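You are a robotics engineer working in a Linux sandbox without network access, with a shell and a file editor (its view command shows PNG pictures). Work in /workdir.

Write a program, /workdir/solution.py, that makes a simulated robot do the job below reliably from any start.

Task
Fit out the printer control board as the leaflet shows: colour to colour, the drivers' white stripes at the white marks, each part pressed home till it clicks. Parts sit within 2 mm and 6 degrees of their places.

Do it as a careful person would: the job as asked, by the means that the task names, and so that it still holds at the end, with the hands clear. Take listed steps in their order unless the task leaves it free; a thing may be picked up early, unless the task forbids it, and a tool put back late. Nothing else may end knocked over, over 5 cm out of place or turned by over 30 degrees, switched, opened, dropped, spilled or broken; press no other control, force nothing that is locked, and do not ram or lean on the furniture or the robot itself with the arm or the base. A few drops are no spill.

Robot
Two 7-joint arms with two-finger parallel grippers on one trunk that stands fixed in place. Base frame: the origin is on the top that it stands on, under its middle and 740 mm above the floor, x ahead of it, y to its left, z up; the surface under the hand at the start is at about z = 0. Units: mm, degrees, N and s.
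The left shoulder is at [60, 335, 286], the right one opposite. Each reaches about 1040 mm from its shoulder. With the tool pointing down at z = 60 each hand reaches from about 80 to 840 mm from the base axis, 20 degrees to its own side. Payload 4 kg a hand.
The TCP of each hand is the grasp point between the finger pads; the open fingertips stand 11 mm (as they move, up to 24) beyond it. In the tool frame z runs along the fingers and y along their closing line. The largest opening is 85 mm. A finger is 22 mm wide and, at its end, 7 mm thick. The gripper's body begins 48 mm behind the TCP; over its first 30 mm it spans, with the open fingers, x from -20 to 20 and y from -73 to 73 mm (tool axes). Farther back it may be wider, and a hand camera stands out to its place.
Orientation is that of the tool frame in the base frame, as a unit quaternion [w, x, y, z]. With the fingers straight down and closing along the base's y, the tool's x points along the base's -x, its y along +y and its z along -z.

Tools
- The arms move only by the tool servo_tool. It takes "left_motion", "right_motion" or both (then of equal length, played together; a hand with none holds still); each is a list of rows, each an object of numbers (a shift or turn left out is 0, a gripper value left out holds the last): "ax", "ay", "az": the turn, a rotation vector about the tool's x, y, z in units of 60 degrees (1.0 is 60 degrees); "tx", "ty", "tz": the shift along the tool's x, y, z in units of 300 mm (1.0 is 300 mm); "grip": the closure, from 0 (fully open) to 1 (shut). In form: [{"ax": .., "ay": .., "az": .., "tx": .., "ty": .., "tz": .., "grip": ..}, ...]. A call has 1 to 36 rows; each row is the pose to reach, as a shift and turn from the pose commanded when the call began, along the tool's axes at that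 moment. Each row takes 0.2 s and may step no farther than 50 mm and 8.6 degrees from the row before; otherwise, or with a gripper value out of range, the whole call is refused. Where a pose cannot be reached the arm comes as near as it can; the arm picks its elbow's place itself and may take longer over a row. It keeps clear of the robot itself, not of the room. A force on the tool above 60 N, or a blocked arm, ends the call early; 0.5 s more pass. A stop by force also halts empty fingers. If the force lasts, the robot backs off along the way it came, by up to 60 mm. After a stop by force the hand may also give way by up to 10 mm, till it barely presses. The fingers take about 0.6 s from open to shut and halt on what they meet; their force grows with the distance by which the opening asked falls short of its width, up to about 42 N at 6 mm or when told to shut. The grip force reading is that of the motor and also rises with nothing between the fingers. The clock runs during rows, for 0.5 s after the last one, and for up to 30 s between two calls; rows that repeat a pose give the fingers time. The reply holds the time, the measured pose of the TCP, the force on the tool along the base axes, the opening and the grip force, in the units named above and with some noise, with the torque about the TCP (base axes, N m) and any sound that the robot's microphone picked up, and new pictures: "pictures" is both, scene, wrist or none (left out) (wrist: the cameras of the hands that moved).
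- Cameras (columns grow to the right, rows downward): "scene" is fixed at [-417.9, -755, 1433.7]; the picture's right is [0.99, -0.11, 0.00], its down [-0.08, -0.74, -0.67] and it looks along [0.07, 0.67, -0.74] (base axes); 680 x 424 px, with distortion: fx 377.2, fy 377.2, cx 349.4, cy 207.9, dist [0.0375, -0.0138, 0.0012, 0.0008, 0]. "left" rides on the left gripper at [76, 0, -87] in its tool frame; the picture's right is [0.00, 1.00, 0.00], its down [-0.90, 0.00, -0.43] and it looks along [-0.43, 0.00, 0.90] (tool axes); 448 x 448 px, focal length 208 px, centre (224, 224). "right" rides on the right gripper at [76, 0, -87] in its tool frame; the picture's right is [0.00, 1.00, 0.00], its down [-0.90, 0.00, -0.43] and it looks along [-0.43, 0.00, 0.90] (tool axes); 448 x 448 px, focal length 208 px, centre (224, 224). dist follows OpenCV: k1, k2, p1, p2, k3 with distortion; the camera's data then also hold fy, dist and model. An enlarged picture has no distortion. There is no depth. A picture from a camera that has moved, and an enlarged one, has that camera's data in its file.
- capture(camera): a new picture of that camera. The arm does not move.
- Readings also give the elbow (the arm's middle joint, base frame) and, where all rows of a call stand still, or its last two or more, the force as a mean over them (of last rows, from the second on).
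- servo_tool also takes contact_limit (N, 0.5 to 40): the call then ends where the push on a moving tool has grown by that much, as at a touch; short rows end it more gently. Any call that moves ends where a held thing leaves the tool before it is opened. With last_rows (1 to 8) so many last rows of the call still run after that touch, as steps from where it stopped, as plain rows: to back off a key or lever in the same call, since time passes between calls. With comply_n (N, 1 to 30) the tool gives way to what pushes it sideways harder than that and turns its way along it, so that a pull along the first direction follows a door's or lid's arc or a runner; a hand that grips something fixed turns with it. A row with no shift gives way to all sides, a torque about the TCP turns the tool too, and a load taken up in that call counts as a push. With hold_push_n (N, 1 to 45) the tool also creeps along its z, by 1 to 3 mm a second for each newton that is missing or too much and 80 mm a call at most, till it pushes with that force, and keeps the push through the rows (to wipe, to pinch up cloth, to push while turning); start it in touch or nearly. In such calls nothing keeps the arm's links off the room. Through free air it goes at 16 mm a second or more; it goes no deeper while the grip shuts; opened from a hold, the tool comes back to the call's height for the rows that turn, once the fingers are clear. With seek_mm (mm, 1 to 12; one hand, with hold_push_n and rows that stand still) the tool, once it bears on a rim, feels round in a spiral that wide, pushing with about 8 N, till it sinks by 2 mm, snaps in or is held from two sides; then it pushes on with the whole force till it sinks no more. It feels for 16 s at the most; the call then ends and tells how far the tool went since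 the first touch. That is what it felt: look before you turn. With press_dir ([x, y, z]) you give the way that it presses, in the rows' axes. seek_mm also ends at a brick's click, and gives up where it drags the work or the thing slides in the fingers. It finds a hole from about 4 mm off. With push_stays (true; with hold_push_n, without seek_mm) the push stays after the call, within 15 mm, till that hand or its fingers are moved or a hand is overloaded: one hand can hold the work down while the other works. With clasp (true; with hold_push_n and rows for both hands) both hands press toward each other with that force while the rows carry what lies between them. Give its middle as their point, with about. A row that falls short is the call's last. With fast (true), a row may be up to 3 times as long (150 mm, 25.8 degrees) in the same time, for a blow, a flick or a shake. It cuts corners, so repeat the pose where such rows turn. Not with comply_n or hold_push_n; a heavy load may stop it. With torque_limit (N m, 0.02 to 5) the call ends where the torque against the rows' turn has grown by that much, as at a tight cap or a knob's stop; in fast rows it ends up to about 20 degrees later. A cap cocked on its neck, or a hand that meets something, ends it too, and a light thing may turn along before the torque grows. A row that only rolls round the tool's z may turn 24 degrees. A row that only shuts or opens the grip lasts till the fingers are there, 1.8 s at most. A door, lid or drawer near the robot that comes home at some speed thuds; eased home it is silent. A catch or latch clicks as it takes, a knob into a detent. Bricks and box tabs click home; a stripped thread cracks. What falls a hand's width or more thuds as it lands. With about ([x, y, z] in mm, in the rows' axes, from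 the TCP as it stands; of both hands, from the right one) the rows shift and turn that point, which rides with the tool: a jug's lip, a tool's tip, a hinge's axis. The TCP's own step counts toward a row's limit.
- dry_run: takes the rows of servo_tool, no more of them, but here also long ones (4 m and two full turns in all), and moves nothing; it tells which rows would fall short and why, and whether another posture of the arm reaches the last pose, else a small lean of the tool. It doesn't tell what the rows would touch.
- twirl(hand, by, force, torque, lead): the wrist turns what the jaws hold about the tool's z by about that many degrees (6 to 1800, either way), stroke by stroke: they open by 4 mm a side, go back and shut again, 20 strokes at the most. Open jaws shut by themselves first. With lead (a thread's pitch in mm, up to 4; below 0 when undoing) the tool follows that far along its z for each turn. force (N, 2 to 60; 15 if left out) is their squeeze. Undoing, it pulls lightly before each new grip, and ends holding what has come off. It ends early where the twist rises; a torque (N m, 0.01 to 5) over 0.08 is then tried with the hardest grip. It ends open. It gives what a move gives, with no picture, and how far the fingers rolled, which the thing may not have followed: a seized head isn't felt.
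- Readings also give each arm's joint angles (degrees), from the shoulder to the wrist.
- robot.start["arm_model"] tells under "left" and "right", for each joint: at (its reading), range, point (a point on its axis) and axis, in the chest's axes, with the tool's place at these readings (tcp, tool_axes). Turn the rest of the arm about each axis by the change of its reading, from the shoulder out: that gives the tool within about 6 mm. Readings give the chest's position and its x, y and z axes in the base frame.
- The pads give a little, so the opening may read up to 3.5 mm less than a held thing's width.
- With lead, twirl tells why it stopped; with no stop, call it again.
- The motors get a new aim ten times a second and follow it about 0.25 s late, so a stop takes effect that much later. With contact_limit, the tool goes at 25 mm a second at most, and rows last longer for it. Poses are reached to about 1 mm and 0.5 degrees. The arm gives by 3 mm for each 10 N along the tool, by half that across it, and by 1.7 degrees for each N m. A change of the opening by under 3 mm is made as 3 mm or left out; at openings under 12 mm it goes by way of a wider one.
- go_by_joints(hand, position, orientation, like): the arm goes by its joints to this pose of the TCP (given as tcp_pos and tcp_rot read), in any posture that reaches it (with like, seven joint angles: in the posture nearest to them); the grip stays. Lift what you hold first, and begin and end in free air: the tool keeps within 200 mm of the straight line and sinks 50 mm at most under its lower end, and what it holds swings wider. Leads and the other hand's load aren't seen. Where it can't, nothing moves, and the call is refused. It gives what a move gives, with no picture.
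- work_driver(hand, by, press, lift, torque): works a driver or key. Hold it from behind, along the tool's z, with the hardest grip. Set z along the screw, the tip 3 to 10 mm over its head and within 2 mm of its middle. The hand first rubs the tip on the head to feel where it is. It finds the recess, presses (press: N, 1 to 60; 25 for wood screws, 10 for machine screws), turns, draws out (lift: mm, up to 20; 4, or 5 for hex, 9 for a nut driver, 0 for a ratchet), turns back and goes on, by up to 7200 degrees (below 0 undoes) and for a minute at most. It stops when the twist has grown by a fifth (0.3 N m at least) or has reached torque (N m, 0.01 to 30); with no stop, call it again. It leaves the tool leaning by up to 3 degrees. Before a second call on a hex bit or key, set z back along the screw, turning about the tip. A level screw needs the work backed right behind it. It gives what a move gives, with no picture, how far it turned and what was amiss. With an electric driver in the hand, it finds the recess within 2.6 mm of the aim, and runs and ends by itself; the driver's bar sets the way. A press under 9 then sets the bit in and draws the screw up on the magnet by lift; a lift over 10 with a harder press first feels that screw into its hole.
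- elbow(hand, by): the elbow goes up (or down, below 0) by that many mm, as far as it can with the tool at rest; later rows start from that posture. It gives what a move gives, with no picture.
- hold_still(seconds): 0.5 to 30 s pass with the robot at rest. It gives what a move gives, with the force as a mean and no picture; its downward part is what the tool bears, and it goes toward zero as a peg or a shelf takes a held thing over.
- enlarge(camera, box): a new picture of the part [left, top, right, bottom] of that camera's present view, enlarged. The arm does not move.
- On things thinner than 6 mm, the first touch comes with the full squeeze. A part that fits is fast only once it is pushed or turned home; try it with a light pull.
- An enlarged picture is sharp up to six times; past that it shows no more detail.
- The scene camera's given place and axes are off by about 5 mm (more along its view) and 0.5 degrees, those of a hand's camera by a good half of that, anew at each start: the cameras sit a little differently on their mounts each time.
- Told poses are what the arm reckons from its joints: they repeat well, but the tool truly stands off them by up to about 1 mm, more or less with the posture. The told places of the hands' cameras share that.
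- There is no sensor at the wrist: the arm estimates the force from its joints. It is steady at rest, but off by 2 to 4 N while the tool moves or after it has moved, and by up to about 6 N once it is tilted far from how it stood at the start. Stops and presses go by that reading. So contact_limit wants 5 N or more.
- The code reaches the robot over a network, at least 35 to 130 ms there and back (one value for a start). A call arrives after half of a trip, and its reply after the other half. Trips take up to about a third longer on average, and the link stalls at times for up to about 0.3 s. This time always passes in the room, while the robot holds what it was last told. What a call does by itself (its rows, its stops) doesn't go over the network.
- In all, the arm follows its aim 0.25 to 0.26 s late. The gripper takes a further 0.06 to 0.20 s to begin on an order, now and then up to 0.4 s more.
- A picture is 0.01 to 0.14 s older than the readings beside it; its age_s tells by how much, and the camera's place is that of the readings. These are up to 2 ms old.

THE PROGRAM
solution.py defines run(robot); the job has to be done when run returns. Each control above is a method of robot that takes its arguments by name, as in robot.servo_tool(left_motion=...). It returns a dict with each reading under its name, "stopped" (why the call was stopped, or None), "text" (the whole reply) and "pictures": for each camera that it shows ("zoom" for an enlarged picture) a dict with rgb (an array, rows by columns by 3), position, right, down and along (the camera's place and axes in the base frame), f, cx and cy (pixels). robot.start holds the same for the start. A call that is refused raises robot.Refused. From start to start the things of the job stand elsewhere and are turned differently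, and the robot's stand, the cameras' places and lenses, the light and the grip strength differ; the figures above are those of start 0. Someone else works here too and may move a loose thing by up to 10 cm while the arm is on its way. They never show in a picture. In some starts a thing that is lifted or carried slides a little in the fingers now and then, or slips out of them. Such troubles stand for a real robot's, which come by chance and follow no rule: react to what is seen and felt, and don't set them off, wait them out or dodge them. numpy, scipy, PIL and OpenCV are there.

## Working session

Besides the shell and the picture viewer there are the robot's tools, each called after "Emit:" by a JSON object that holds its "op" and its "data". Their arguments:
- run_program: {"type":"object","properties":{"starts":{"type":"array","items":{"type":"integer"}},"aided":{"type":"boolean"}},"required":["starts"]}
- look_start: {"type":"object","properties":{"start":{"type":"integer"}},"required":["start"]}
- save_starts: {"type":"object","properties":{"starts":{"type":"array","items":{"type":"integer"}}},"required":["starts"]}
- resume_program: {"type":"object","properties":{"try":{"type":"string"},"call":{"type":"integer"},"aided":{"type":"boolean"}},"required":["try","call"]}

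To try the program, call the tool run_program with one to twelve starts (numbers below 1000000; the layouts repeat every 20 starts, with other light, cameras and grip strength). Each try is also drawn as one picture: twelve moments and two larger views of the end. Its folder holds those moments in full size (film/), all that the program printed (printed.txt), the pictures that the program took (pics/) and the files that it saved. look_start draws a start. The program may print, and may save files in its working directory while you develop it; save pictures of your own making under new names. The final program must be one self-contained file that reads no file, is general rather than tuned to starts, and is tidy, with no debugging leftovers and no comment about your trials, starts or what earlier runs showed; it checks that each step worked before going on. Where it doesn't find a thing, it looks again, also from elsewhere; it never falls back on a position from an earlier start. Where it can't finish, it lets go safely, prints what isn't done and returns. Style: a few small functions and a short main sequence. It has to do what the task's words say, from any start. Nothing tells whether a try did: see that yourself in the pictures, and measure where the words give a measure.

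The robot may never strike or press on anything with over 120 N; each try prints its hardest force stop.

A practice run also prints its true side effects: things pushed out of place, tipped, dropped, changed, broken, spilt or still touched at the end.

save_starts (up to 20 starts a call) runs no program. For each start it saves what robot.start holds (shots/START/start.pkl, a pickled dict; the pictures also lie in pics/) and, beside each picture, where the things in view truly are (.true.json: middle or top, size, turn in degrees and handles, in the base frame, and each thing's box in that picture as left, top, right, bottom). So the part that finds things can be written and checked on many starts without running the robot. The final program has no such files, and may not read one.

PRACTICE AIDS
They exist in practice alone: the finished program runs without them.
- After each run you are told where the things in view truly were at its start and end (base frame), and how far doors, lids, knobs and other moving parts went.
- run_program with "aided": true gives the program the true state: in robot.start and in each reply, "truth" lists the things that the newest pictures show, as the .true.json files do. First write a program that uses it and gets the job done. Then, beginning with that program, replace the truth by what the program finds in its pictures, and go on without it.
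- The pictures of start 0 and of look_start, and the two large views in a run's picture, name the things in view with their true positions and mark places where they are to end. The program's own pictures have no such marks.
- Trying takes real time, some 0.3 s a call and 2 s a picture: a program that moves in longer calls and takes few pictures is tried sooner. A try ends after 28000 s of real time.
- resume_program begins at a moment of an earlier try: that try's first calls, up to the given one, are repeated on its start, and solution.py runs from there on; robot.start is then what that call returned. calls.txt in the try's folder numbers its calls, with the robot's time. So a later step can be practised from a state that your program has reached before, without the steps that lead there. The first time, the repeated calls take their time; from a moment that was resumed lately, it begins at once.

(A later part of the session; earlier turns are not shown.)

Emit:
{"op": "run_program", "data": {"starts": [35,23,25,27,28,30,31,32,34,36], "aided": true}}

```text
start 35: the program ran to its end; ended at 1432 s after 1041 calls; force stops 0; side effects: none; picture: runs/025_start35/film.png
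truly, at the start (base frame, mm): printer control board middle [277.0, -276.0, 25.0], turned -96.0 degrees; red stepper driver middle [226.0, -5.0, 13.0], turned -90.0 degrees; green stepper driver middle [226.0, -85.0, 13.0], turned -90.0 degrees; blue stepper driver middle [276.0, -5.0, 13.0], turned -90.0 degrees; yellow stepper driver middle [276.0, -85.0, 13.0], turned -90.0 degrees; red heat sink middle [372.0, -32.0, 14.0], turned 99.0 degrees; green heat sink middle [367.0, -122.0, 14.0], turned 92.0 degrees; blue heat sink middle [333.0, -107.0, 14.0], turned -53.0 degrees; yellow heat sink middle [339.0, -74.0, 14.0], turned -97.0 degrees; red fuse middle [221.0, -482.0, 11.0], turned -87.0 degrees; green terminal block middle [203.0, -455.0, 15.0], turned -14.0 degrees; orange terminal block middle [257.0, -507.0, 15.0], turned -161.0 degrees; radio module middle [306.0, -536.0, 15.0], turned -130.0 degrees; fan bridge middle [368.0, -495.0, 14.0], turned -90.0 degrees; fuse parts board middle [308.0, -495.0, 8.0], turned -90.0 degrees; control board leaflet middle [603.0, -359.0, 133.0], turned -97.0 degrees
truly, at the end (base frame, mm): printer control board middle [277.0, -276.0, 25.0], turned -96.0 degrees; yellow stepper driver middle [300.0, -320.0, 22.0], turned -96.0 degrees; green heat sink middle [305.0, -265.0, 33.0], turned -6.0 degrees; blue heat sink middle [302.0, -292.0, 33.0], turned 174.0 degrees; red fuse middle [247.0, -277.0, 27.0], turned 84.0 degrees; blue fuse middle [244.0, -302.0, 27.0], turned -96.0 degrees; green terminal block middle [253.0, -209.0, 26.0], turned -96.0 degrees; orange terminal block middle [250.0, -245.0, 26.0], turned -96.0 degrees; radio module middle [240.0, -336.0, 24.0], turned -96.0 degrees; fan bridge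 middle [305.0, -279.0, 47.0], turned 84.0 degrees; teal t-shirt middle [225.0, 277.0, 44.0], its own corners (two of the hem, then the upper outer ends) [[234.0, 183.0, 4.0], [206.0, 287.0, 2.0], [354.0, 196.0, 12.0], [166.0, 208.0, 1.0]], the middle of its top edge [258.0, 387.0, 5.0], 12% lying open
setbacks 8 refused 0 snaps 14 gave up 0 END t 1431.7 real 2330

start 23: the program ran to its end; ended at 1129 s after 895 calls; force stops 0; side effects: none; picture: runs/025_start23/film.png
truly, at the start (base frame, mm): printer control board middle [264.0, -210.0, 25.0], turned -92.0 degrees; green heat sink middle [324.0, 43.0, 14.0], turned 7.0 degrees; blue heat sink middle [371.0, 3.0, 14.0], turned -82.0 degrees; yellow heat sink middle [387.0, -48.0, 14.0], turned -17.0 degrees; red fuse middle [212.0, -449.0, 11.0], turned -128.0 degrees; blue fuse middle [321.0, -482.0, 11.0], turned -142.0 degrees; green terminal block middle [228.0, -341.0, 10.0], turned -179.0 degrees; orange terminal block middle [281.0, -368.0, 15.0], turned -76.0 degrees; radio module middle [290.0, -485.0, 17.0], turned -90.0 degrees; fan bridge middle [382.0, -501.0, 14.0], turned -85.0 degrees; control board leaflet middle [569.0, -225.0, 133.0], turned -97.0 degrees; fuse parts board middle [308.0, -445.0, 8.0], turned -90.0 degrees; driver parts board middle [298.0, 9.0, 8.0], turned -91.0 degrees
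truly, at the end (base frame, mm): printer control board middle [264.0, -210.0, 25.0], turned -92.0 degrees; red stepper driver middle [294.0, -169.0, 22.0], turned -92.0 degrees; green stepper driver middle [293.0, -197.0, 22.0], turned -92.0 degrees; blue stepper driver middle [292.0, -225.0, 22.0], turned -92.0 degrees; yellow stepper driver middle [291.0, -253.0, 22.0], turned -92.0 degrees; red heat sink middle [293.0, -169.0, 33.0], turned 87.0 degrees; green heat sink middle [292.0, -197.0, 33.0], turned -2.0 degrees; blue heat sink middle [291.0, -225.0, 33.0], turned -92.0 degrees; yellow heat sink middle [290.0, -253.0, 33.0], turned 177.0 degrees; red fuse middle [234.0, -213.0, 26.0], turned 88.0 degrees; blue fuse middle [233.0, -239.0, 26.0], turned -92.0 degrees; green terminal block middle [237.0, -145.0, 26.0], turned -92.0 degrees; orange terminal block middle [235.0, -181.0, 26.0], turned -92.0 degrees; radio module middle [232.0, -273.0, 24.0], turned 88.0 degrees; fan bridge middle [292.0, -211.0, 47.0], turned -92.0 degrees; teal t-shirt middle [225.0, 327.0, 44.0], its own corners (two of the hem, then the upper outer ends) [[234.0, 233.0, 4.0], [206.0, 337.0, 2.0], [354.0, 246.0, 12.0], [166.0, 258.0, 1.0]], the middle of its top edge [258.0, 437.0, 5.0], 12% lying open
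setbacks 1 refused 0 snaps 14 gave up 0 END t 1129.4 real 1922

start 25: the program ran to its end; ended at 1046 s after 828 calls; force stops 0; side effects: none; picture: runs/025_start25/film.png
truly, at the start (base frame, mm): printer control board middle [291.0, 34.0, 25.0], turned -91.0 degrees; blue stepper driver middle [283.0, 295.0, 13.0], turned -90.0 degrees; yellow stepper driver middle [283.0, 215.0, 13.0], turned -90.0 degrees; red heat sink middle [405.0, 277.0, 14.0], turned -25.0 degrees; green heat sink middle [395.0, 248.0, 14.0], turned -90.0 degrees; blue heat sink middle [381.0, 330.0, 14.0], turned 57.0 degrees; yellow heat sink middle [258.0, 330.0, 14.0], turned -157.0 degrees; blue fuse middle [322.0, -172.0, 11.0], turned -119.0 degrees; green terminal block middle [255.0, -161.0, 15.0], turned -99.0 degrees; orange terminal block middle [202.0, -130.0, 15.0], turned -120.0 degrees; fan bridge middle [398.0, -181.0, 14.0], turned -100.0 degrees; control board leaflet middle [576.0, 0.0, 133.0], turned -93.0 degrees; driver parts board middle [308.0, 255.0, 8.0], turned -90.0 degrees; fuse parts board middle [308.0, -195.0, 8.0], turned -90.0 degrees; teal t-shirt middle [225.0, 577.0, 44.0], its own corners (two of the hem, then the upper outer ends) [[234.0, 483.0, 4.0], [206.0, 587.0, 2.0], [354.0, 496.0, 12.0], [166.0, 508.0, 1.0]], the middle of its top edge [258.0, 687.0, 5.0], 12% lying open
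truly, at the end (base frame, mm): printer control board middle [291.0, 34.0, 25.0], turned -91.0 degrees; red stepper driver middle [319.0, 76.0, 22.0], turned -90.0 degrees; green stepper driver middle [319.0, 48.0, 22.0], turned -91.0 degrees; blue stepper driver middle [319.0, 20.0, 22.0], turned -91.0 degrees; yellow stepper driver middle [318.0, -8.0, 22.0], turned -91.0 degrees; red heat sink middle [318.0, 76.0, 33.0], turned 180.0 degrees; green heat sink middle [318.0, 48.0, 33.0], turned 179.0 degrees; blue heat sink middle [318.0, 20.0, 33.0], turned 180.0 degrees; yellow heat sink middle [317.0, -8.0, 33.0], turned -91.0 degrees; red fuse middle [261.0, 30.0, 26.0], turned 89.0 degrees; blue fuse middle [261.0, 4.0, 26.0], turned -91.0 degrees; green terminal block middle [262.0, 98.0, 26.0], turned -90.0 degrees; orange terminal block middle [261.0, 62.0, 26.0], turned -90.0 degrees; radio module middle [260.0, -30.0, 24.0], turned -91.0 degrees; fan bridge middle [319.0, 34.0, 47.0], turned 89.0 degrees; teal t-shirt middle [225.0, 577.0, 44.0], its own corners (two of the hem, then the upper outer ends) [[234.0, 483.0, 4.0], [206.0, 587.0, 2.0], [354.0, 496.0, 12.0], [166.0, 508.0, 1.0]], the middle of its top edge [258.0, 687.0, 5.0], 12% lying open
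setbacks 0 refused 0 snaps 15 gave up 0 END t 1046.5 real 1962

start 27: the program ran to its end; ended at 1193 s after 954 calls; force stops 0; side effects: none; picture: runs/025_start27/film.png
truly, at the start (base frame, mm): printer control board middle [284.0, -281.0, 25.0], turned -171.0 degrees; red heat sink middle [379.0, -96.0, 14.0], turned 110.0 degrees; blue heat sink middle [342.0, -36.0, 14.0], turned -27.0 degrees; yellow heat sink middle [323.0, -86.0, 14.0], turned -99.0 degrees; blue fuse middle [238.0, -555.0, 19.0], turned -90.0 degrees; green terminal block middle [302.0, -470.0, 15.0], turned -153.0 degrees; radio module middle [295.0, -555.0, 15.0], turned 124.0 degrees; fan bridge middle [383.0, -571.0, 14.0], turned 89.0 degrees; fuse parts board middle [308.0, -495.0, 8.0], turned -90.0 degrees; control board leaflet middle [573.0, -225.0, 133.0], turned -83.0 degrees; driver parts board middle [305.0, -40.0, 8.0], turned -87.0 degrees
truly, at the end (base frame, mm): printer control board middle [284.0, -281.0, 25.0], turned -171.0 degrees; red stepper driver middle [330.0, -302.0, 22.0], turned -169.0 degrees; red heat sink middle [329.0, -301.0, 33.0], turned 10.0 degrees; yellow heat sink middle [247.0, -315.0, 33.0], turned -80.0 degrees; red fuse middle [275.0, -252.0, 27.0], turned 9.0 degrees; blue fuse middle [249.0, -257.0, 27.0], turned 9.0 degrees; green terminal block middle [342.0, -241.0, 26.0], turned -171.0 degrees; orange terminal block middle [306.0, -247.0, 26.0], turned -171.0 degrees; radio module middle [216.0, -262.0, 24.0], turned -171.0 degrees; fan bridge middle [288.0, -309.0, 47.0], turned -171.0 degrees; teal t-shirt middle [225.0, 277.0, 44.0], its own corners (two of the hem, then the upper outer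 ends) [[234.0, 183.0, 4.0], [206.0, 287.0, 2.0], [354.0, 196.0, 12.0], [166.0, 208.0, 1.0]], the middle of its top edge [258.0, 387.0, 5.0], 12% lying open
setbacks 3 refused 0 snaps 14 gave up 0 END t 1192.6 real 2020

start 28: the program ran to its end; ended at 1016 s after 794 calls; force stops 0; side effects: none; picture: runs/025_start28/film.png
truly, at the start (base frame, mm): printer control board middle [276.0, 33.0, 25.0], turned -91.0 degrees; red stepper driver middle [233.0, 295.0, 13.0], turned -90.0 degrees; green stepper driver middle [233.0, 215.0, 13.0], turned -90.0 degrees; blue stepper driver middle [283.0, 295.0, 13.0], turned -90.0 degrees; yellow stepper driver middle [283.0, 215.0, 13.0], turned -90.0 degrees; red heat sink middle [233.0, 325.0, 14.0], turned 101.0 degrees; green heat sink middle [342.0, 237.0, 14.0], turned 33.0 degrees; blue heat sink middle [388.0, 304.0, 14.0], turned -177.0 degrees; yellow heat sink middle [404.0, 265.0, 14.0], turned 83.0 degrees; red fuse middle [240.0, -220.0, 11.0], turned -73.0 degrees; blue fuse middle [328.0, -157.0, 11.0], turned 42.0 degrees; green terminal block middle [274.0, -203.0, 15.0], turned -76.0 degrees; orange terminal block middle [277.0, -169.0, 19.0], turned -94.0 degrees; radio module middle [268.0, -273.0, 15.0], turned 34.0 degrees; fan bridge middle [383.0, -248.0, 14.0], turned -105.0 degrees; control board leaflet middle [548.0, 117.0, 133.0], turned -91.0 degrees
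truly, at the end (base frame, mm): printer control board middle [276.0, 33.0, 25.0], turned -91.0 degrees; red stepper driver middle [305.0, 74.0, 22.0], turned -91.0 degrees; green stepper driver middle [305.0, 46.0, 22.0], turned -91.0 degrees; blue stepper driver middle [304.0, 18.0, 22.0], turned -91.0 degrees; yellow stepper driver middle [304.0, -10.0, 22.0], turned -91.0 degrees; red heat sink middle [304.0, 74.0, 33.0], turned 90.0 degrees; green heat sink middle [304.0, 46.0, 33.0], turned -1.0 degrees; blue heat sink middle [303.0, 18.0, 33.0], turned -1.0 degrees; yellow heat sink middle [303.0, -10.0, 33.0], turned -91.0 degrees; red fuse middle [247.0, 29.0, 26.0], turned 89.0 degrees; blue fuse middle [246.0, 3.0, 27.0], turned -91.0 degrees; green terminal block middle [247.0, 97.0, 26.0], turned -91.0 degrees; orange terminal block middle [247.0, 61.0, 26.0], turned -91.0 degrees; radio module middle [246.0, -31.0, 24.0], turned -91.0 degrees; fan bridge middle [304.0, 32.0, 47.0], turned -91.0 degrees; teal t-shirt middle [225.0, 577.0, 44.0], its own corners (two of the hem, then the upper outer ends) [[234.0, 483.0, 4.0], [206.0, 587.0, 2.0], [354.0, 496.0, 12.0], [166.0, 508.0, 1.0]], the middle of its top edge [258.0, 687.0, 5.0], 12% lying open
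setbacks 0 refused 0 snaps 14 gave up 0 END t 1016.0 real 1826

start 30: the program did not end by itself; ended at 110 s after 114 calls; force stops 0; side effects: none; picture: runs/025_start30/film.png
truly, at the start (base frame, mm): printer control board middle [285.0, 36.0, 25.0], turned 13.0 degrees; red stepper driver middle [233.0, 295.0, 13.0], turned -90.0 degrees; green stepper driver middle [233.0, 215.0, 13.0], turned -90.0 degrees; blue stepper driver middle [283.0, 295.0, 13.0], turned -90.0 degrees; yellow stepper driver middle [283.0, 215.0, 13.0], turned -90.0 degrees; red heat sink middle [404.0, 285.0, 14.0], turned -48.0 degrees; green heat sink middle [376.0, 179.0, 14.0], turned -42.0 degrees; blue heat sink middle [379.0, 328.0, 14.0], turned -5.0 degrees; yellow heat sink middle [319.0, 272.0, 14.0], turned 84.0 degrees; red fuse middle [291.0, -203.0, 11.0], turned -154.0 degrees; blue fuse middle [347.0, -125.0, 11.0], turned -128.0 degrees; green terminal block middle [209.0, -164.0, 15.0], turned 89.0 degrees; orange terminal block middle [207.0, -208.0, 15.0], turned 154.0 degrees; radio module middle [290.0, -235.0, 17.0], turned -90.0 degrees; fan bridge middle [374.0, -239.0, 14.0], turned 76.0 degrees; control board leaflet middle [552.0, 135.0, 133.0], turned -95.0 degrees
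truly, at the end (base frame, mm): printer control board middle [285.0, 36.0, 25.0], turned 13.0 degrees; red stepper driver middle [233.0, 295.0, 13.0], turned -90.0 degrees; green stepper driver middle [233.0, 215.0, 13.0], turned -90.0 degrees; blue stepper driver middle [283.0, 295.0, 13.0], turned -90.0 degrees; yellow stepper driver middle [283.0, 215.0, 13.0], turned -90.0 degrees; red heat sink middle [404.0, 285.0, 14.0], turned -48.0 degrees; green heat sink middle [376.0, 179.0, 14.0], turned -42.0 degrees; blue heat sink middle [379.0, 328.0, 14.0], turned -5.0 degrees; yellow heat sink middle [319.0, 272.0, 14.0], turned 84.0 degrees; red fuse middle [291.0, -203.0, 11.0], turned -154.0 degrees; blue fuse middle [347.0, -125.0, 11.0], turned -128.0 degrees; green terminal block middle [209.0, -164.0, 15.0], turned 89.0 degrees; orange terminal block middle [207.0, -208.0, 15.0], turned 154.0 degrees; radio module middle [290.0, -235.0, 17.0], turned -90.0 degrees; fan bridge middle [374.0, -239.0, 14.0], turned 76.0 degrees; fuse parts board middle [308.0, -195.0, 8.0], turned -90.0 degrees

start 31: the program ran to its end; ended at 1131 s after 864 calls; force stops 0; side effects: none; picture: runs/025_start31/film.png
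truly, at the start (base frame, mm): printer control board middle [270.0, 36.0, 25.0], turned 26.0 degrees; red stepper driver middle [233.0, 295.0, 13.0], turned -90.0 degrees; green stepper driver middle [233.0, 215.0, 13.0], turned -90.0 degrees; blue stepper driver middle [283.0, 295.0, 13.0], turned -90.0 degrees; yellow stepper driver middle [283.0, 215.0, 13.0], turned -90.0 degrees; red heat sink middle [375.0, 334.0, 14.0], turned 146.0 degrees; green heat sink middle [376.0, 273.0, 14.0], turned -50.0 degrees; blue heat sink middle [301.0, 332.0, 14.0], turned 78.0 degrees; yellow heat sink middle [363.0, 216.0, 14.0], turned -135.0 degrees; red fuse middle [203.0, -176.0, 11.0], turned -158.0 degrees; blue fuse middle [300.0, -272.0, 11.0], turned -106.0 degrees; green terminal block middle [319.0, -168.0, 15.0], turned 71.0 degrees; orange terminal block middle [254.0, -164.0, 15.0], turned -140.0 degrees; radio module middle [288.0, -231.0, 17.0], turned -93.0 degrees; fan bridge middle [368.0, -195.0, 14.0], turned -93.0 degrees; control board leaflet middle [578.0, -41.0, 133.0], turned -88.0 degrees
truly, at the end (base frame, mm): printer control board middle [270.0, 36.0, 25.0], turned 26.0 degrees; red stepper driver middle [220.0, 42.0, 22.0], turned 26.0 degrees; green stepper driver middle [245.0, 55.0, 22.0], turned 26.0 degrees; blue stepper driver middle [270.0, 68.0, 22.0], turned 27.0 degrees; yellow stepper driver middle [295.0, 80.0, 22.0], turned 27.0 degrees; red heat sink middle [220.0, 41.0, 33.0], turned 26.0 degrees; green heat sink middle [246.0, 54.0, 33.0], turned -154.0 degrees; blue heat sink middle [271.0, 67.0, 33.0], turned 116.0 degrees; yellow heat sink middle [296.0, 79.0, 33.0], turned -154.0 degrees; red fuse middle [287.0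, 11.0, 27.0], turned 26.0 degrees; blue fuse middle [310.0, 23.0, 26.0], turned 26.0 degrees; green terminal block middle [226.0, -19.0, 26.0], turned 26.0 degrees; orange terminal block middle [258.0, -3.0, 26.0], turned 27.0 degrees; radio module middle [341.0, 38.0, 24.0], turned 28.0 degrees; fan bridge middle [258.0, 61.0, 47.0], turned -154.0 degrees; teal t-shirt middle [225.0, 577.0, 44.0], its own corners (two of the hem, then the upper outer ends) [[234.0, 483.0, 4.0], [206.0, 587.0, 2.0], [354.0, 496.0, 12.0], [166.0, 508.0, 1.0]], the middle of its top edge [258.0, 687.0, 5.0], 12% lying open
setbacks 4 refused 0 snaps 14 gave up 0 END t 1130.7 real 1939

start 32: the program ran to its end; ended at 1093 s after 836 calls; force stops 0; side effects: none; picture: runs/025_start32/film.png
truly, at the start (base frame, mm): printer control board middle [276.0, 16.0, 25.0], turned -2.0 degrees; red stepper driver middle [233.0, 295.0, 13.0], turned -90.0 degrees; green stepper driver middle [233.0, 215.0, 13.0], turned -90.0 degrees; blue stepper driver middle [283.0, 295.0, 13.0], turned -90.0 degrees; yellow stepper driver middle [283.0, 215.0, 13.0], turned -90.0 degrees; red heat sink middle [253.0, 330.0, 14.0], turned 139.0 degrees; green heat sink middle [380.0, 208.0, 14.0], turned -176.0 degrees; blue heat sink middle [339.0, 270.0, 14.0], turned -161.0 degrees; yellow heat sink middle [396.0, 265.0, 14.0], turned 47.0 degrees; red fuse middle [293.0, -111.0, 11.0], turned 77.0 degrees; blue fuse middle [231.0, -272.0, 11.0], turned -144.0 degrees; green terminal block middle [301.0, -202.0, 15.0], turned -114.0 degrees; orange terminal block middle [232.0, -177.0, 15.0], turned -137.0 degrees; radio module middle [318.0, -264.0, 15.0], turned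 -26.0 degrees; fan bridge middle [368.0, -195.0, 14.0], turned -90.0 degrees; control board leaflet middle [600.0, -45.0, 133.0], turned -91.0 degrees
truly, at the end (base frame, mm): printer control board middle [276.0, 16.0, 25.0], turned -2.0 degrees; red stepper driver middle [235.0, 45.0, 22.0], turned -1.0 degrees; green stepper driver middle [263.0, 44.0, 22.0], turned -2.0 degrees; blue stepper driver middle [291.0, 43.0, 22.0], turned -2.0 degrees; yellow stepper driver middle [319.0, 42.0, 22.0], turned -1.0 degrees; red heat sink middle [235.0, 44.0, 33.0], turned -91.0 degrees; green heat sink middle [263.0, 43.0, 33.0], turned 89.0 degrees; blue heat sink middle [291.0, 42.0, 33.0], turned 88.0 degrees; yellow heat sink middle [319.0, 41.0, 33.0], turned -2.0 degrees; red fuse middle [279.0, -14.0, 26.0], turned -2.0 degrees; blue fuse middle [305.0, -15.0, 26.0], turned -2.0 degrees; green terminal block middle [211.0, -13.0, 26.0], turned -2.0 degrees; orange terminal block middle [247.0, -14.0, 26.0], turned -1.0 degrees; radio module middle [339.0, -16.0, 24.0], turned -2.0 degrees; fan bridge middle [277.0, 44.0, 47.0], turned 178.0 degrees; teal t-shirt middle [225.0, 577.0, 44.0], its own corners (two of the hem, then the upper outer ends) [[234.0, 483.0, 4.0], [206.0, 587.0, 2.0], [354.0, 496.0, 12.0], [166.0, 508.0, 1.0]], the middle of its top edge [258.0, 687.0, 5.0], 12% lying open
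setbacks 1 refused 0 snaps 14 gave up 0 END t 1093.3 real 1885

start 34: the program ran to its end; ended at 1135 s after 867 calls; force stops 0; side effects: none; picture: runs/025_start34/film.png
truly, at the start (base frame, mm): printer control board middle [290.0, -143.0, 25.0], turned -17.0 degrees; red stepper driver middle [233.0, 145.0, 13.0], turned -90.0 degrees; green stepper driver middle [233.0, 65.0, 13.0], turned -90.0 degrees; blue stepper driver middle [283.0, 145.0, 13.0], turned -90.0 degrees; yellow stepper driver middle [283.0, 65.0, 13.0], turned -90.0 degrees; red heat sink middle [406.0, 113.0, 14.0], turned -122.0 degrees; green heat sink middle [324.0, 51.0, 14.0], turned 116.0 degrees; blue heat sink middle [398.0, 65.0, 14.0], turned -86.0 degrees; yellow heat sink middle [402.0, 182.0, 14.0], turned 69.0 degrees; red fuse middle [281.0, -355.0, 11.0], turned 130.0 degrees; blue fuse middle [323.0, -290.0, 11.0], turned 102.0 degrees; green terminal block middle [207.0, -270.0, 15.0], turned 49.0 degrees; orange terminal block middle [289.0, -279.0, 15.0], turned -106.0 degrees; radio module middle [290.0, -385.0, 17.0], turned -90.0 degrees; fan bridge middle [368.0, -345.0, 14.0], turned -90.0 degrees; control board leaflet middle [568.0, -137.0, 133.0], turned -99.0 degrees
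truly, at the end (base frame, mm): printer control board middle [290.0, -143.0, 25.0], turned -16.0 degrees; red stepper driver middle [258.0, -104.0, 22.0], turned -16.0 degrees; green stepper driver middle [285.0, -112.0, 22.0], turned -16.0 degrees; blue stepper driver middle [312.0, -120.0, 22.0], turned -16.0 degrees; yellow stepper driver middle [338.0, -128.0, 22.0], turned -16.0 degrees; red heat sink middle [258.0, -105.0, 33.0], turned 164.0 degrees; green heat sink middle [284.0, -113.0, 33.0], turned 74.0 degrees; blue heat sink middle [311.0, -121.0, 33.0], turned -106.0 degrees; yellow heat sink middle [338.0, -129.0, 33.0], turned -16.0 degrees; red fuse middle [286.0, -172.0, 27.0], turned 164.0 degrees; blue fuse middle [311.0, -180.0, 26.0], turned -16.0 degrees; green terminal block middle [220.0, -153.0, 26.0], turned -17.0 degrees; orange terminal block middle [255.0, -163.0, 26.0], turned -16.0 degrees; radio module middle [343.0, -190.0, 24.0], turned -17.0 degrees; fan bridge middle [298.0, -116.0, 47.0], turned -16.0 degrees; teal t-shirt middle [225.0, 427.0, 44.0], its own corners (two of the hem, then the upper outer ends) [[234.0, 333.0, 4.0], [206.0, 437.0, 2.0], [354.0, 346.0, 12.0], [166.0, 358.0, 1.0]], the middle of its top edge [258.0, 537.0, 5.0], 12% lying open
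truly, parts that move: brown flat box back wall turns from 90 (shut) to 0 (open) degrees: -0 at the start, -0 to -0 on the way, -0 at the end; brown flat box right back ear turns from 90 (shut) to 0 (open) degrees: 0 at the start, 0 to 0 on the way, 0 at the end; brown flat box inner wall turns from 90 (shut) to 0 (open) degrees: 0 at the start, 0 to 0 on the way, 0 at the end; brown flat box front wall turns from 90 (shut) to 0 (open) degrees: -0 at the start, -0 to -0 on the way, -0 at the end
setbacks 2 refused 0 snaps 15 gave up 0 END t 1135.0 real 1914

start 36: the program ran to its end; ended at 1346 s after 1015 calls; force stops 0; side effects: none; picture: runs/025_start36/film.png
truly, at the start (base frame, mm): printer control board middle [284.0, -274.0, 25.0], turned -97.0 degrees; red stepper driver middle [241.0, 24.0, 13.0], turned -102.0 degrees; green stepper driver middle [225.0, -54.0, 13.0], turned -102.0 degrees; blue stepper driver middle [290.0, 14.0, 13.0], turned -102.0 degrees; yellow stepper driver middle [274.0, -64.0, 13.0], turned -102.0 degrees; red heat sink middle [355.0, -63.0, 14.0], turned -43.0 degrees; green heat sink middle [361.0, 28.0, 14.0], turned -150.0 degrees; blue heat sink middle [346.0, -9.0, 14.0], turned 81.0 degrees; yellow heat sink middle [359.0, -120.0, 14.0], turned -121.0 degrees; red fuse middle [261.0, -481.0, 11.0], turned 87.0 degrees; blue fuse middle [324.0, -558.0, 11.0], turned 177.0 degrees; green terminal block middle [233.0, -450.0, 19.0], turned -90.0 degrees; orange terminal block middle [318.0, -431.0, 15.0], turned 64.0 degrees; radio module middle [290.0, -535.0, 17.0], turned -90.0 degrees; fan bridge middle [368.0, -495.0, 14.0], turned -90.0 degrees; control board leaflet middle [555.0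, -132.0, 133.0], turned -93.0 degrees
truly, at the end (base frame, mm): printer control board middle [284.0, -274.0, 25.0], turned -97.0 degrees; yellow stepper driver middle [306.0, -319.0, 22.0], turned -97.0 degrees; yellow heat sink middle [305.0, -319.0, 33.0], turned 83.0 degrees; red fuse middle [254.0, -275.0, 26.0], turned 83.0 degrees; blue fuse middle [334.0, -483.0, 11.0], turned 90.0 degrees; green terminal block middle [262.0, -207.0, 26.0], turned -97.0 degrees; orange terminal block middle [257.0, -243.0, 26.0], turned -97.0 degrees; radio module middle [246.0, -334.0, 25.0], turned 84.0 degrees; fan bridge middle [311.0, -278.0, 47.0], turned -97.0 degrees; teal t-shirt middle [225.0, 277.0, 44.0], its own corners (two of the hem, then the upper outer ends) [[234.0, 183.0, 4.0], [206.0, 287.0, 2.0], [354.0, 196.0, 12.0], [166.0, 208.0, 1.0]], the middle of its top edge [258.0, 387.0, 5.0], 12% lying open
setbacks 7 refused 0 snaps 13 gave up 1 END t 1346.3 real 2170
```

```bash
cd /workdir; ls runs/025_start30; cat runs/025_start30/printed.txt | tail -30; tail -20 runs/025_start30/log.txt; tail -5 runs/025_start30/calls.txt; dmesg 2>/dev/null | tail -5; free -m
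```

```text
001_look.pkl
calls.txt
film
film.png
log.txt
pics
printed.txt
solution.py
  sight left 0.71 [287.47  39.29   0.    12.87]
  sight left 0.71 [285.95  30.7    0.    12.87]
  sight left 0.70 [289.25  34.77   0.    12.89]
  sight left 0.52 [279.16  35.77   0.    13.13]
  swing left [ 16. 250. 450. 180.] True [ 13.  42. -54. 112.  45.  50.  89.]
  swing right [ 59. 441. 260. 211.] True [-18.  -8.  -1.  88.   0. 100.   2.]
  sight right 0.71 [280.61  37.94   0.    12.72]
  sight right 0.69 [289.34  33.26   0.    12.59]
  sight right 0.68 [287.51  39.26   0.    12.75]
  sight right 0.71 [283.    32.42   0.    12.71]
  sight right 0.71 [282.22  38.12   0.    12.73]
leaflet [array([455., 395.]), array([ 397., -267.])]
  swing right [-15. 250. 450. 180.] True [ 49.  30. -10. 113.   8.  38.  26.]
  swing left [-20. 330. 260. 172.] True [-18.  -8.  -1.  88.   0. 100.   1.]
  swing left [ 16. 250. 450. 180.] True [ 20.   2. -30. 134.  28.  50.  66.]
  swing right [ 35. 330. 260. 221.] True [-12.  -8.   3.  88.   1. 100.   1.]
      try red driver [230. 295.  14.] 0.78
      try red driver [242. 279.  38.] 0.72
      try red driver [ 291. -203.    6.] 0.54
      try green driver [234. 213.  22.] 0.75
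110 109.4 s enlarge
111 109.5 s enlarge
112 109.5 s enlarge
113 109.6 s enlarge
114 109.7 s enlarge
               total        used        free      shared  buff/cache   available
Mem:            3984         319        3707          13         162        3665
Swap:              0           0           0
```

```bash
cd /workdir; grep "SETBACK\|GAVE\|STOPPED\|HANG\|pop\|DRAGGED\|NO WAY\|MOVED" runs/025_start*/log.txt | cut -c10-220
```

```text
start23/log.txt: plan NO WAY 11s
start23/log.txt: plan NO WAY 6s
start23/log.txt:  DRAGGED to [ 206.3  -442.83   12.  ]
start23/log.txt:    MOVED driver parts board [298.0, 9.0, 7.0] -91.0 0 -> [300.0, 6.0, 7.0] -92.0 0 t 967.3 968.3
start23/log.txt:SETBACK the left arm finds no place to look from t 1015.7
start25/log.txt:    HEARD pop t 176.4
start25/log.txt: plan NO WAY 8s
start25/log.txt: plan NO WAY 9s
start25/log.txt:  DRAGGED to [ 331.12 -221.65   12.  ]
start27/log.txt:    STOPPED stopped in row 3 (right hand): the held thing left the tool; the commanded pose is now the measured one t 465.7
start27/log.txt:SETBACK the green heatsink slipped out t 468.7
start27/log.txt:    MOVED blue fuse [238.0, -555.0, 19.0] -90.0 0 -> [239.0, -550.0, 19.0] -91.0 0 t 722.2 723.4
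start27/log.txt:    MOVED green terminal block [302.0, -470.0, 14.0] -153.0 90 -> [305.0, -467.0, 15.0] -154.0 90 t 722.2 723.4
start27/log.txt:    MOVED orange terminal block [202.0, -440.0, 14.0] 162.0 90 -> [207.0, -433.0, 15.0] 160.0 90 t 722.2 723.4
start27/log.txt:    MOVED radio module [295.0, -555.0, 15.0] 124.0 0 -> [296.0, -552.0, 15.0] 123.0 0 t 722.2 723.4
start27/log.txt:    MOVED fuse parts board [308.0, -495.0, 8.0] -90.0 0 -> [310.0, -492.0, 8.0] -91.0 0 t 722.2 723.4
start27/log.txt:    STOPPED stopped in row 10 (left hand): the held thing left the tool; the commanded pose is now the measured one t 963.4
start27/log.txt:SETBACK the left arm was stopped on its way t 963.4
start27/log.txt:SETBACK the orange terminal block slipped out t 963.4
start28/log.txt: plan NO WAY 13s
start28/log.txt: plan NO WAY 7s
start28/log.txt:  DRAGGED to [ 237.44 -203.58   12.  ]
start28/log.txt:    MOVED fan bridge [382.0, -248.0, 14.0] -105.0 0 -> [381.0, -245.0, 14.0] -104.0 0 t 738.6 739.5
start28/log.txt:    MOVED driver parts board [308.0, 255.0, 7.0] -90.0 0 -> [304.0, 255.0, 8.0] -91.0 0 t 840.3 841.3
start31/log.txt:    MOVED green terminal block [319.0, -168.0, 14.0] 71.0 90 -> [315.0, -170.0, 15.0] 72.0 90 t 581.4 582.4
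start31/log.txt:    MOVED orange terminal block [254.0, -164.0, 14.0] -140.0 90 -> [250.0, -167.0, 15.0] -139.0 90 t 581.4 582.4
start31/log.txt:    MOVED fan bridge [368.0, -195.0, 14.0] -93.0 0 -> [365.0, -196.0, 14.0] -92.0 0 t 581.4 582.4
start31/log.txt:    MOVED fuse parts board [308.0, -192.0, 8.0] -93.0 0 -> [305.0, -193.0, 8.0] -92.0 0 t 581.4 582.4
start31/log.txt:SETBACK the left arm was stopped on its way t 648.7
start31/log.txt:    STOPPED stopped in row 3 (right hand): the held thing left the tool; the commanded pose is now the measured one t 983.4
start31/log.txt:SETBACK the teal fan bridge slipped out t 988.6
start31/log.txt:    STOPPED stopped in row 3 (left hand): the held thing left the tool; the commanded pose is now the measured one t 1038.5
start31/log.txt:    STOPPED stopped in row 1 (left hand): the held thing left the tool; the commanded pose is now the measured one t 1039.1
start31/log.txt:SETBACK the left arm was stopped on its way t 1039.1
start31/log.txt:SETBACK the teal fan bridge slipped out t 1039.1
start32/log.txt:    MOVED orange terminal block [230.0, -176.0, 14.0] -138.0 90 -> [228.0, -183.0, 14.0] -139.0 90 t 786.1 787.1
start32/log.txt:    MOVED fan bridge [366.0, -197.0, 14.0] -91.0 0 -> [363.0, -204.0, 14.0] -91.0 0 t 786.1 787.1
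start32/log.txt:    MOVED fuse parts board [306.0, -196.0, 8.0] -91.0 0 -> [304.0, -201.0, 8.0] -91.0 0 t 786.1 787.1
start32/log.txt:SETBACK the purple radio module is not where it was t 976.5
start34/log.txt:    HEARD pop t 285.9
start34/log.txt:SETBACK the fingers missed the red heatsink t 388.3
start34/log.txt:SETBACK the red heatsink is not where it was t 406.8
start34/log.txt:    MOVED driver parts board [308.0, 105.0, 7.0] -90.0 0 -> [307.0, 102.0, 8.0] -90.0 0 t 739.0 740.2
start34/log.txt:    MOVED orange terminal block [289.0, -279.0, 14.0] -106.0 90 -> [286.0, -281.0, 15.0] -105.0 90 t 853.4 854.6
start35/log.txt:    STOPPED stopped in row 3 (left hand): the held thing left the tool; the commanded pose is now the measured one t 453.4
start35/log.txt:SETBACK the red heatsink slipped out t 457.6
start35/log.txt:SETBACK the left arm finds no place to look from t 796.4
start35/log.txt:SETBACK the left arm finds no place to look from t 796.4
start35/log.txt:SETBACK the left arm finds no place to look from t 796.4
start35/log.txt:SETBACK the left arm finds no place to look from t 796.4
start35/log.txt:SETBACK the right arm was stopped on its way t 1031.7
start35/log.txt:SETBACK the left arm finds no place to look from t 1136.1
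start35/log.txt:SETBACK the left arm finds no place to look from t 1136.1
start35/log.txt:    MOVED driver parts board [301.0, -44.0, 7.0] -90.0 0 -> [304.0, -44.0, 8.0] -89.0 0 t 1221.8 1223.1
start36/log.txt:    STOPPED stopped in row 8 (left hand): the held thing left the tool; the commanded pose is now the measured one t 157.0
start36/log.txt:SETBACK the left arm was stopped on its way t 157.0
start36/log.txt:SETBACK the red driver slipped out t 157.0
start36/log.txt:SETBACK the fingers missed the blue heatsink t 585.4
start36/log.txt:SETBACK the blue heatsink is not where it was t 592.5
start36/log.txt:    STOPPED stopped in row 5 (right hand): the held thing left the tool; the commanded pose is now the measured one t 830.5
start36/log.txt:SETBACK the right arm was stopped on its way t 830.5
start36/log.txt:SETBACK the blue fuse slipped out t 830.5
start36/log.txt: plan NO WAY 7s
start36/log.txt: plan NO WAY 7s
start36/log.txt:  DRAGGED to [ 321.74 -481.62   12.  ]
start36/log.txt: plan NO WAY 7s
start36/log.txt: plan NO WAY 17s
start36/log.txt:  DRAGGED to [ 325.51 -481.35   12.  ]
start36/log.txt: plan NO WAY 6s
start36/log.txt: plan NO WAY 6s
start36/log.txt:  DRAGGED to [ 329.45 -481.5    12.  ]
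start36/log.txt: plan NO WAY 7s
start36/log.txt: plan NO WAY 6s
start36/log.txt:  DRAGGED to [ 333.24 -481.81   12.  ]
start36/log.txt: plan NO WAY 6s
start36/log.txt:GAVE UP blue fuse
start36/log.txt:    STOPPED stopped in row 5 (right hand): the held thing left the tool; the commanded pose is now the measured one t 1075.8
start36/log.txt:SETBACK the green terminal block slipped out t 1075.8
```

```bash
cd /workdir; grep -h "^spent" runs/025_start*/log.txt | sed 's/.*cpu/cpu/'; wc -c runs/025_start30/printed.txt; cat /sys/fs/cgroup/memory.events 2>/dev/null; cat /sys/fs/cgroup/memory.max /sys/fs/cgroup/memory.peak 2>/dev/null; cat dev/t_look.py; cat src/c_vision.py
```

```text
cpu 237 rss 503
cpu 300 rss 482
cpu 248 rss 487
cpu 257 rss 477
cpu 251 rss 468
cpu 259 rss 487
cpu 244 rss 492
cpu 308 rss 487
cpu 294 rss 488
0 runs/025_start30/printed.txt
exec(open('dev/load.py').read())
cv2.setNumThreads(1)
# usage: t_look.py rundir... : identify again from the survey's looks, against the truth of the start
_rec=recognise
def recognise(part,point,*a):
    r=_rec(part,point,*a); S.setdefault(part.name,[]).append(round(r[0],2)); return r
def tname(p): return {'driver':p.colour+' stepper driver','heatsink':p.colour+' heat sink','radio module':'radio module','fan bridge':'fan bridge'}.get(p.kind,p.name)
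for run in sys.argv[1:]:
    S={}; b=load_state(run+'/001_look.pkl'); t=truth(int(run.split('_start')[1])%20)
    looks=b.d.get('looks') or [(d['centre'],d['stations']) for d in (b.d,pickle.load(open(run+'/002_look.pkl','rb')))]
    looks=[(c,[[mkview(v) for v in s] for s in st]) for c,st in looks]
    for c,st in looks:
        for s in st:
            for v in s: v.screens=v.screens[:1]+b.scenery
    t0=time.process_time(); identify(b,looks); print(run,'%.0fs'%(time.process_time()-t0))
    for p in b.parts:
        k=t.get(tname(p))
        if p.T is None: print('  MISSING',p.name,S.get(p.name)); continue
        e=np.abs(p.centre()-k['centre']).max() if k else 0; tilt=np.degrees(np.arccos(np.clip(p.T[2,2],-1,1)))
        if e>2.5 or k and abs(tilt-k.get('tilt',0))>8 or max(S[p.name])<0.68: print('  ',p.name,p.centre(),k and k['centre'],'tilt %.0f'%tilt,k and k.get('tilt'),sorted(S[p.name])[::-1][:4])

# ---------------------------------------------------------------- pictures

# hue range and least saturation, once the table is made grey
COLOURS = {"red": (-18, 9, 0.25), "orange": (10, 27, 0.58), "wood": (22, 42, 0.25), "yellow": (41, 66, 0.35),
           "green": (78, 150, 0.2), "teal": (161, 195, 0.28), "blue": (200, 238, 0.25), "purple": (246, 300, 0.2)}


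def table_white(rgb):
    """The colour of the grey table: the commonest pale colour in a wide picture."""
    pixels = cv2.blur(np.asarray(rgb, np.float32), (5, 5))[::3, ::3].reshape(-1, 3)
    pixels = pixels[(pixels.min(1) > 50) & (pixels.min(1) > 0.65 * pixels.max(1))]
    tint = pixels / pixels.mean(1, keepdims=True)
    white = np.median(tint, axis=0)
    for width in (0.08, 0.04, 0.03):
        white = np.average(tint, axis=0, weights=np.exp(-((tint - white) ** 2).sum(1) / width ** 2) + 1e-9)
    return white


def hidden(points, eye, boxes, slack=0.1):
    """Which points do the boxes hide from the eye (all in the boxes' frame)?"""
    ray = eye - points
    ray = np.where(np.abs(ray) < 1e-6, 1e-6, ray)[:, None]
    a, b = (boxes[:, 0] + slack - points[:, None]) / ray, (boxes[:, 1] - slack - points[:, None]) / ray
    near, far = np.minimum(a, b).max(2), np.maximum(a, b).min(2)
    return ((near < far) & (far > 0) & (near < 1)).any(1)


class View:
    """A picture with its camera's pose T; the screens (hand, leaflet) and the blockers are bodies in the way."""

    def __init__(self, picture, T, white, screens):
        self.rgb, self.T, self.white = np.asarray(picture["rgb"]), T, white
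        self.screens, self.blockers = screens, []
        self.f, self.c = picture["f"], np.array([picture["cx"], picture["cy"]]) - 0.5
        self.soft = cv2.GaussianBlur(self.rgb.astype(np.float32), (0, 0), 0.8)
        self.hsv = cv2.cvtColor(self.soft / white.astype(np.float32), cv2.COLOR_RGB2HSV)

    def project(self, points):
        p = (points - self.T[:3, 3]) @ self.T[:3, :3]
        return self.c + self.f * p[..., :2] / np.maximum(p[..., 2:], 1)

    def ray(self, uv):
        return unit(np.insert((np.asarray(uv) - self.c) / self.f, 2, 1, axis=-1) @ self.T[:3, :3].T)

    def on_plane(self, uv, z):
        ray = self.ray(uv)
        return self.T[:3, 3] + ray * (z - self.T[2, 3]) / np.minimum(ray[..., 2:], -0.05)

    def pixel_size(self, point):
        return (point - self.T[:3, 3]) @ self.T[:3, 2] / self.f

    def inside(self, uv, margin=0):
        return ((uv >= margin) & (uv <= np.array(self.rgb.shape[1::-1]) - 1 - margin)).all(-1)

    def shows(self, points):
        return self.inside(self.project(points), 4) & self.unhidden(points, self.screens + self.blockers, 0.1)

    def unhidden(self, points, bodies, slack):
        return ~np.any([hidden(apply(inv(B), points), apply(inv(B), self.T[:3, 3]), boxes, slack) for boxes, B in bodies], axis=0)

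    def mask(self, colour):
        """From 0 to 1, how surely each pixel has this colour."""
        low, high, saturation = COLOURS[colour]
        hue, sat, value = cv2.split(self.hsv)
        within = (high - low) / 2 - np.abs(wrap(hue - (low + high) / 2))
        strength = sat * value - (24 if colour == "wood" else 12)
        return np.clip(np.minimum.reduce([within / 4, (sat - saturation) / 0.12, strength / 6]) + 0.5, 0, 1)

    def clear(self):
        """1 where no screen is in the way."""
        v, u = np.mgrid[4:self.rgb.shape[0]:8, 4:self.rgb.shape[1]:8]
        free = self.unhidden(self.on_plane(np.c_[u.ravel(), v.ravel()], 0), self.screens, -4)
        return cv2.resize(free.reshape(u.shape).astype(np.float32), self.rgb.shape[1::-1], interpolation=cv2.INTER_NEAREST)

    def ridges(self):
        """The pixels that lie on edges, and their weights."""
        gx, gy = (cv2.Sobel(self.soft, -1, *d) / 4 for d in ((1, 0), (0, 1)))
        v, u = np.nonzero(cv2.Canny((4 * gx).astype(np.int16), (4 * gy).astype(np.int16), 12, 24, L2gradient=True))
        return np.c_[u, v], np.clip((np.hypot(gx[v, u], gy[v, u]).max(1) - 3) / 8, 0, 1)

    def from_above(self, image, centre, half, step, z):
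        """The image laid on the level z: rows run along the base's x, columns along its y."""
        x, y = np.mgrid[-half:half:step, -half:half:step]
        return sample(image, self.project(np.stack([x + centre[0], y + centre[1], 0 * x + z], -1)), cv2.BORDER_CONSTANT)

    def outline(self, shape, T):
        """The edge points of a shape that show in this view: body points, pixels, normals in the picture."""
        eye = apply(inv(T), self.T[:3, 3])
        core, tangent, n1, n2, radius = np.split(shape.edges, [3, 6, 9, 12], axis=1)
        ray = unit(eye - core)
        f1, f2 = (ray * n1).sum(1), (ray * n2).sum(1)
        side = unit(np.cross(ray, tangent))
        side *= np.sign((side * (n1 + n2)).sum(1))[:, None]
        points = core + radius * np.where((np.minimum(f1, f2) > 0)[:, None], unit(n1 + n2), side)
        keep = np.flatnonzero((np.maximum(f1, f2) > 0.05) & self.shows(apply(T, points)))
        keep = keep[~hidden((core + radius * (n1 + n2))[keep], eye, shape.boxes)]
        uv = self.project(apply(T, points[keep]))
        along = self.project(apply(T, points[keep] + 0.1 * tangent[keep])) - uv
        return points[keep], uv, unit(along)[:, ::-1] * [1, -1]

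    def find_edges(self, uv, normal, reach):
        """For each edge point, how far along its normal the picture has an edge, and a weight."""
        if not len(uv):
            return np.zeros(0), np.zeros(0)
        s = np.arange(-2 * reach - 3, 2 * reach + 4) / 2
        line = uv[:, None] + s[:, None] * normal[:, None]
        along = normal[:, None, ::-1] * [1.2, -1.2]
        colour = sum(sample(self.soft, line + k * along) for k in (-1, 0, 1)) / 3
        step, s = np.linalg.norm(colour[:, 2:] - colour[:, :-2], axis=2), s[2:-2]
        peak = (step[:, 1:-1] >= step[:, :-2]) & (step[:, 1:-1] >= step[:, 2:])
        k = np.argmax(peak * np.sqrt(step[:, 1:-1]) * np.exp(-0.5 * (s / reach) ** 2), axis=1)
        a, b, c = (step[np.arange(len(k)), k + d] for d in range(3))
        offset = s[k] + np.clip(0.25 * (a - c) / np.minimum(a - 2 * b + c, -1e-3), -0.25, 0.25)
        return offset, peak.any(1) * np.clip((b - 2) / 6, 0, 1)

    def paint(self, shape, T, origin=0, scale=1, size=None, colour=True):
        """Where a shape would show this colour (True: a part's own; "any": any at all)."""
        canvas = np.zeros(size or self.rgb.shape[:2], np.uint8)
        eye = apply(inv(T), self.T[:3, 3])
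        layers = [(np.abs(eye[2] - ring[:, 2].mean()) if normal is None else -1, i) for i, (ring, normal, _) in enumerate(shape.skins)
                  if normal is None or (eye - ring[0]) @ normal > 0]
        for _, i in sorted(layers, reverse=True):
            ring, _, paint = shape.skins[i]
            uv = np.round((self.project(apply(T, ring)) - origin) * scale * 16).astype(np.int32)
            cv2.fillConvexPoly(canvas, cv2.convexHull(uv), int(colour in ("any", paint)), cv2.LINE_8, 4)
        return canvas


def sample(image, uv, border=cv2.BORDER_REPLICATE):
    uv = uv.astype(np.float32)
    return cv2.remap(image, uv[..., 0], uv[..., 1], cv2.INTER_LINEAR, borderMode=border)


def nudged(T, x, pivot, axes=np.eye(3)):
    """The pose T, shifted by x[:3] and turned by x[3:] about the pivot, along the given axes."""
    return pose(pivot + axes @ x[:3], axes @ x[3:]) @ pose(-pivot) @ T


def fit(shape, T, views, spread, prior=None, axes=np.eye(3), reaches=(5, 3, 2, 2)):
    """Refine a pose by the shape's edges; spread tells how far it may lie from the prior (3 shifts, 3 turns)."""
    prior = T if prior is None else prior
    middle = shape.edges[:, :3].mean(0)
    pivot = apply(prior, middle)
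    x = np.r_[axes.T @ (apply(T, middle) - pivot), axes.T @ turn_of(T @ inv(prior))]
    for reach in reaches:
        found = []
        for view in views:
            points, uv, normal = view.outline(shape, nudged(prior, x, pivot, axes))
            offset, weight = view.find_edges(uv, normal, reach)
            found.append((view, points, uv + offset[:, None] * normal, normal, weight))

        def misses(x):
            T = nudged(prior, x, pivot, axes)
            return np.concatenate([((view.project(apply(T, p)) - uv) * n).sum(1) for view, p, uv, n, _ in found])

        slope = np.stack([misses(x + 0.01 * e) - misses(x) for e in np.eye(6)], 1) / 0.01
        stiffness = np.diag(4 / np.square(spread, dtype=float))
        for _ in range(4):
            miss = misses(x)
            weight = np.concatenate([f[4] for f in found]) / (1 + (miss / (0.3 * reach)) ** 2) ** 2
            x = x - np.linalg.solve(slope.T * weight @ slope + stiffness, slope.T @ (weight * miss) + stiffness @ x)
    return nudged(prior, x, pivot, axes)


def edge_match(shape, T, views):
    """The share of the shape's visible edge points that lie on edges of the pictures."""
    hits = []
    for view in views:
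        offset, weight = view.find_edges(*view.outline(shape, T)[1:], 3)
        hits.append(weight * np.exp(-0.5 * (offset / 0.8) ** 2))
    hits = np.concatenate(hits)
    return hits.sum() / (len(hits) + 5)


def edges_explained(shape, T, views):
    """The share of the pictures' edges within the shape's outline that the shape accounts for."""
    hits = total = 0
    for view in views:
        uv, weight = view.ridges
        within = cv2.dilate(view.paint(shape, T, colour="any"), np.ones((5, 5)))[uv[:, 1], uv[:, 0]] * view.clear[uv[:, 1], uv[:, 0]]
        _, at, normal = view.outline(shape, T)
        if len(at):
            distance, nearest = KDTree(at).query(uv[within > 0])
            off = np.abs(((uv[within > 0] - at[nearest]) * normal[nearest]).sum(1))
            hits += weight[within > 0] @ ((off < 1.8) & (distance < 2 + shape.spacing / view.pixel_size(T[:3, 3])))
        total += weight @ within
    return hits / (total + 5)


def search(shape, T, view, span, turns=(0,), axis=UP, depths=(0,)):
    """The pose whose edges match best: within span mm across the view, among the turns about the axis and the depths."""
    visible = view.outline(shape, T)[0]
    if not len(visible):
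        return T
    pivot = apply(T, visible.mean(0))
    size = view.pixel_size(pivot)
    gx, gy = (cv2.Sobel(view.soft, -1, *d) / 4 for d in ((1, 0), (0, 1)))
    pad = int(span / size) + 2
    maps = [np.linalg.norm(gx * np.cos(a) + gy * np.sin(a), axis=2) for a in np.arange(12) * np.pi / 12]
    maps = np.array([cv2.GaussianBlur(np.pad(np.sqrt(np.minimum(m, 50)), pad + 1), (0, 0), 0.8) for m in maps])
    du, dv = np.mgrid[-pad:pad + 1:1 + pad // 25, -pad:pad + 1:1 + pad // 25].reshape(2, -1)
    best = (0, T)
    for turn, depth in itertools.product(turns, depths):
        tried = nudged(T, np.r_[depth * unit(pivot - view.T[:3, 3]), axis * turn], pivot)
        _, uv, normal = view.outline(shape, tried)
        every = slice(None, None, 1 + len(uv) // 500)
        u, v = np.round(uv[every].T).astype(int) + pad + 1
        way = np.round(np.arctan2(normal[every, 1], normal[every, 0]) * 12 / np.pi).astype(int) % 12
        score = maps[way, v + dv[:, None], u + du[:, None]].sum(1) / (len(u) + 5)
        k = np.argmax(score)
        if score[k] > best[0]:
            best = (score[k], shifted(tried, view.T[:3, :2] @ [du[k], dv[k]] * size))
    return best[1]
```

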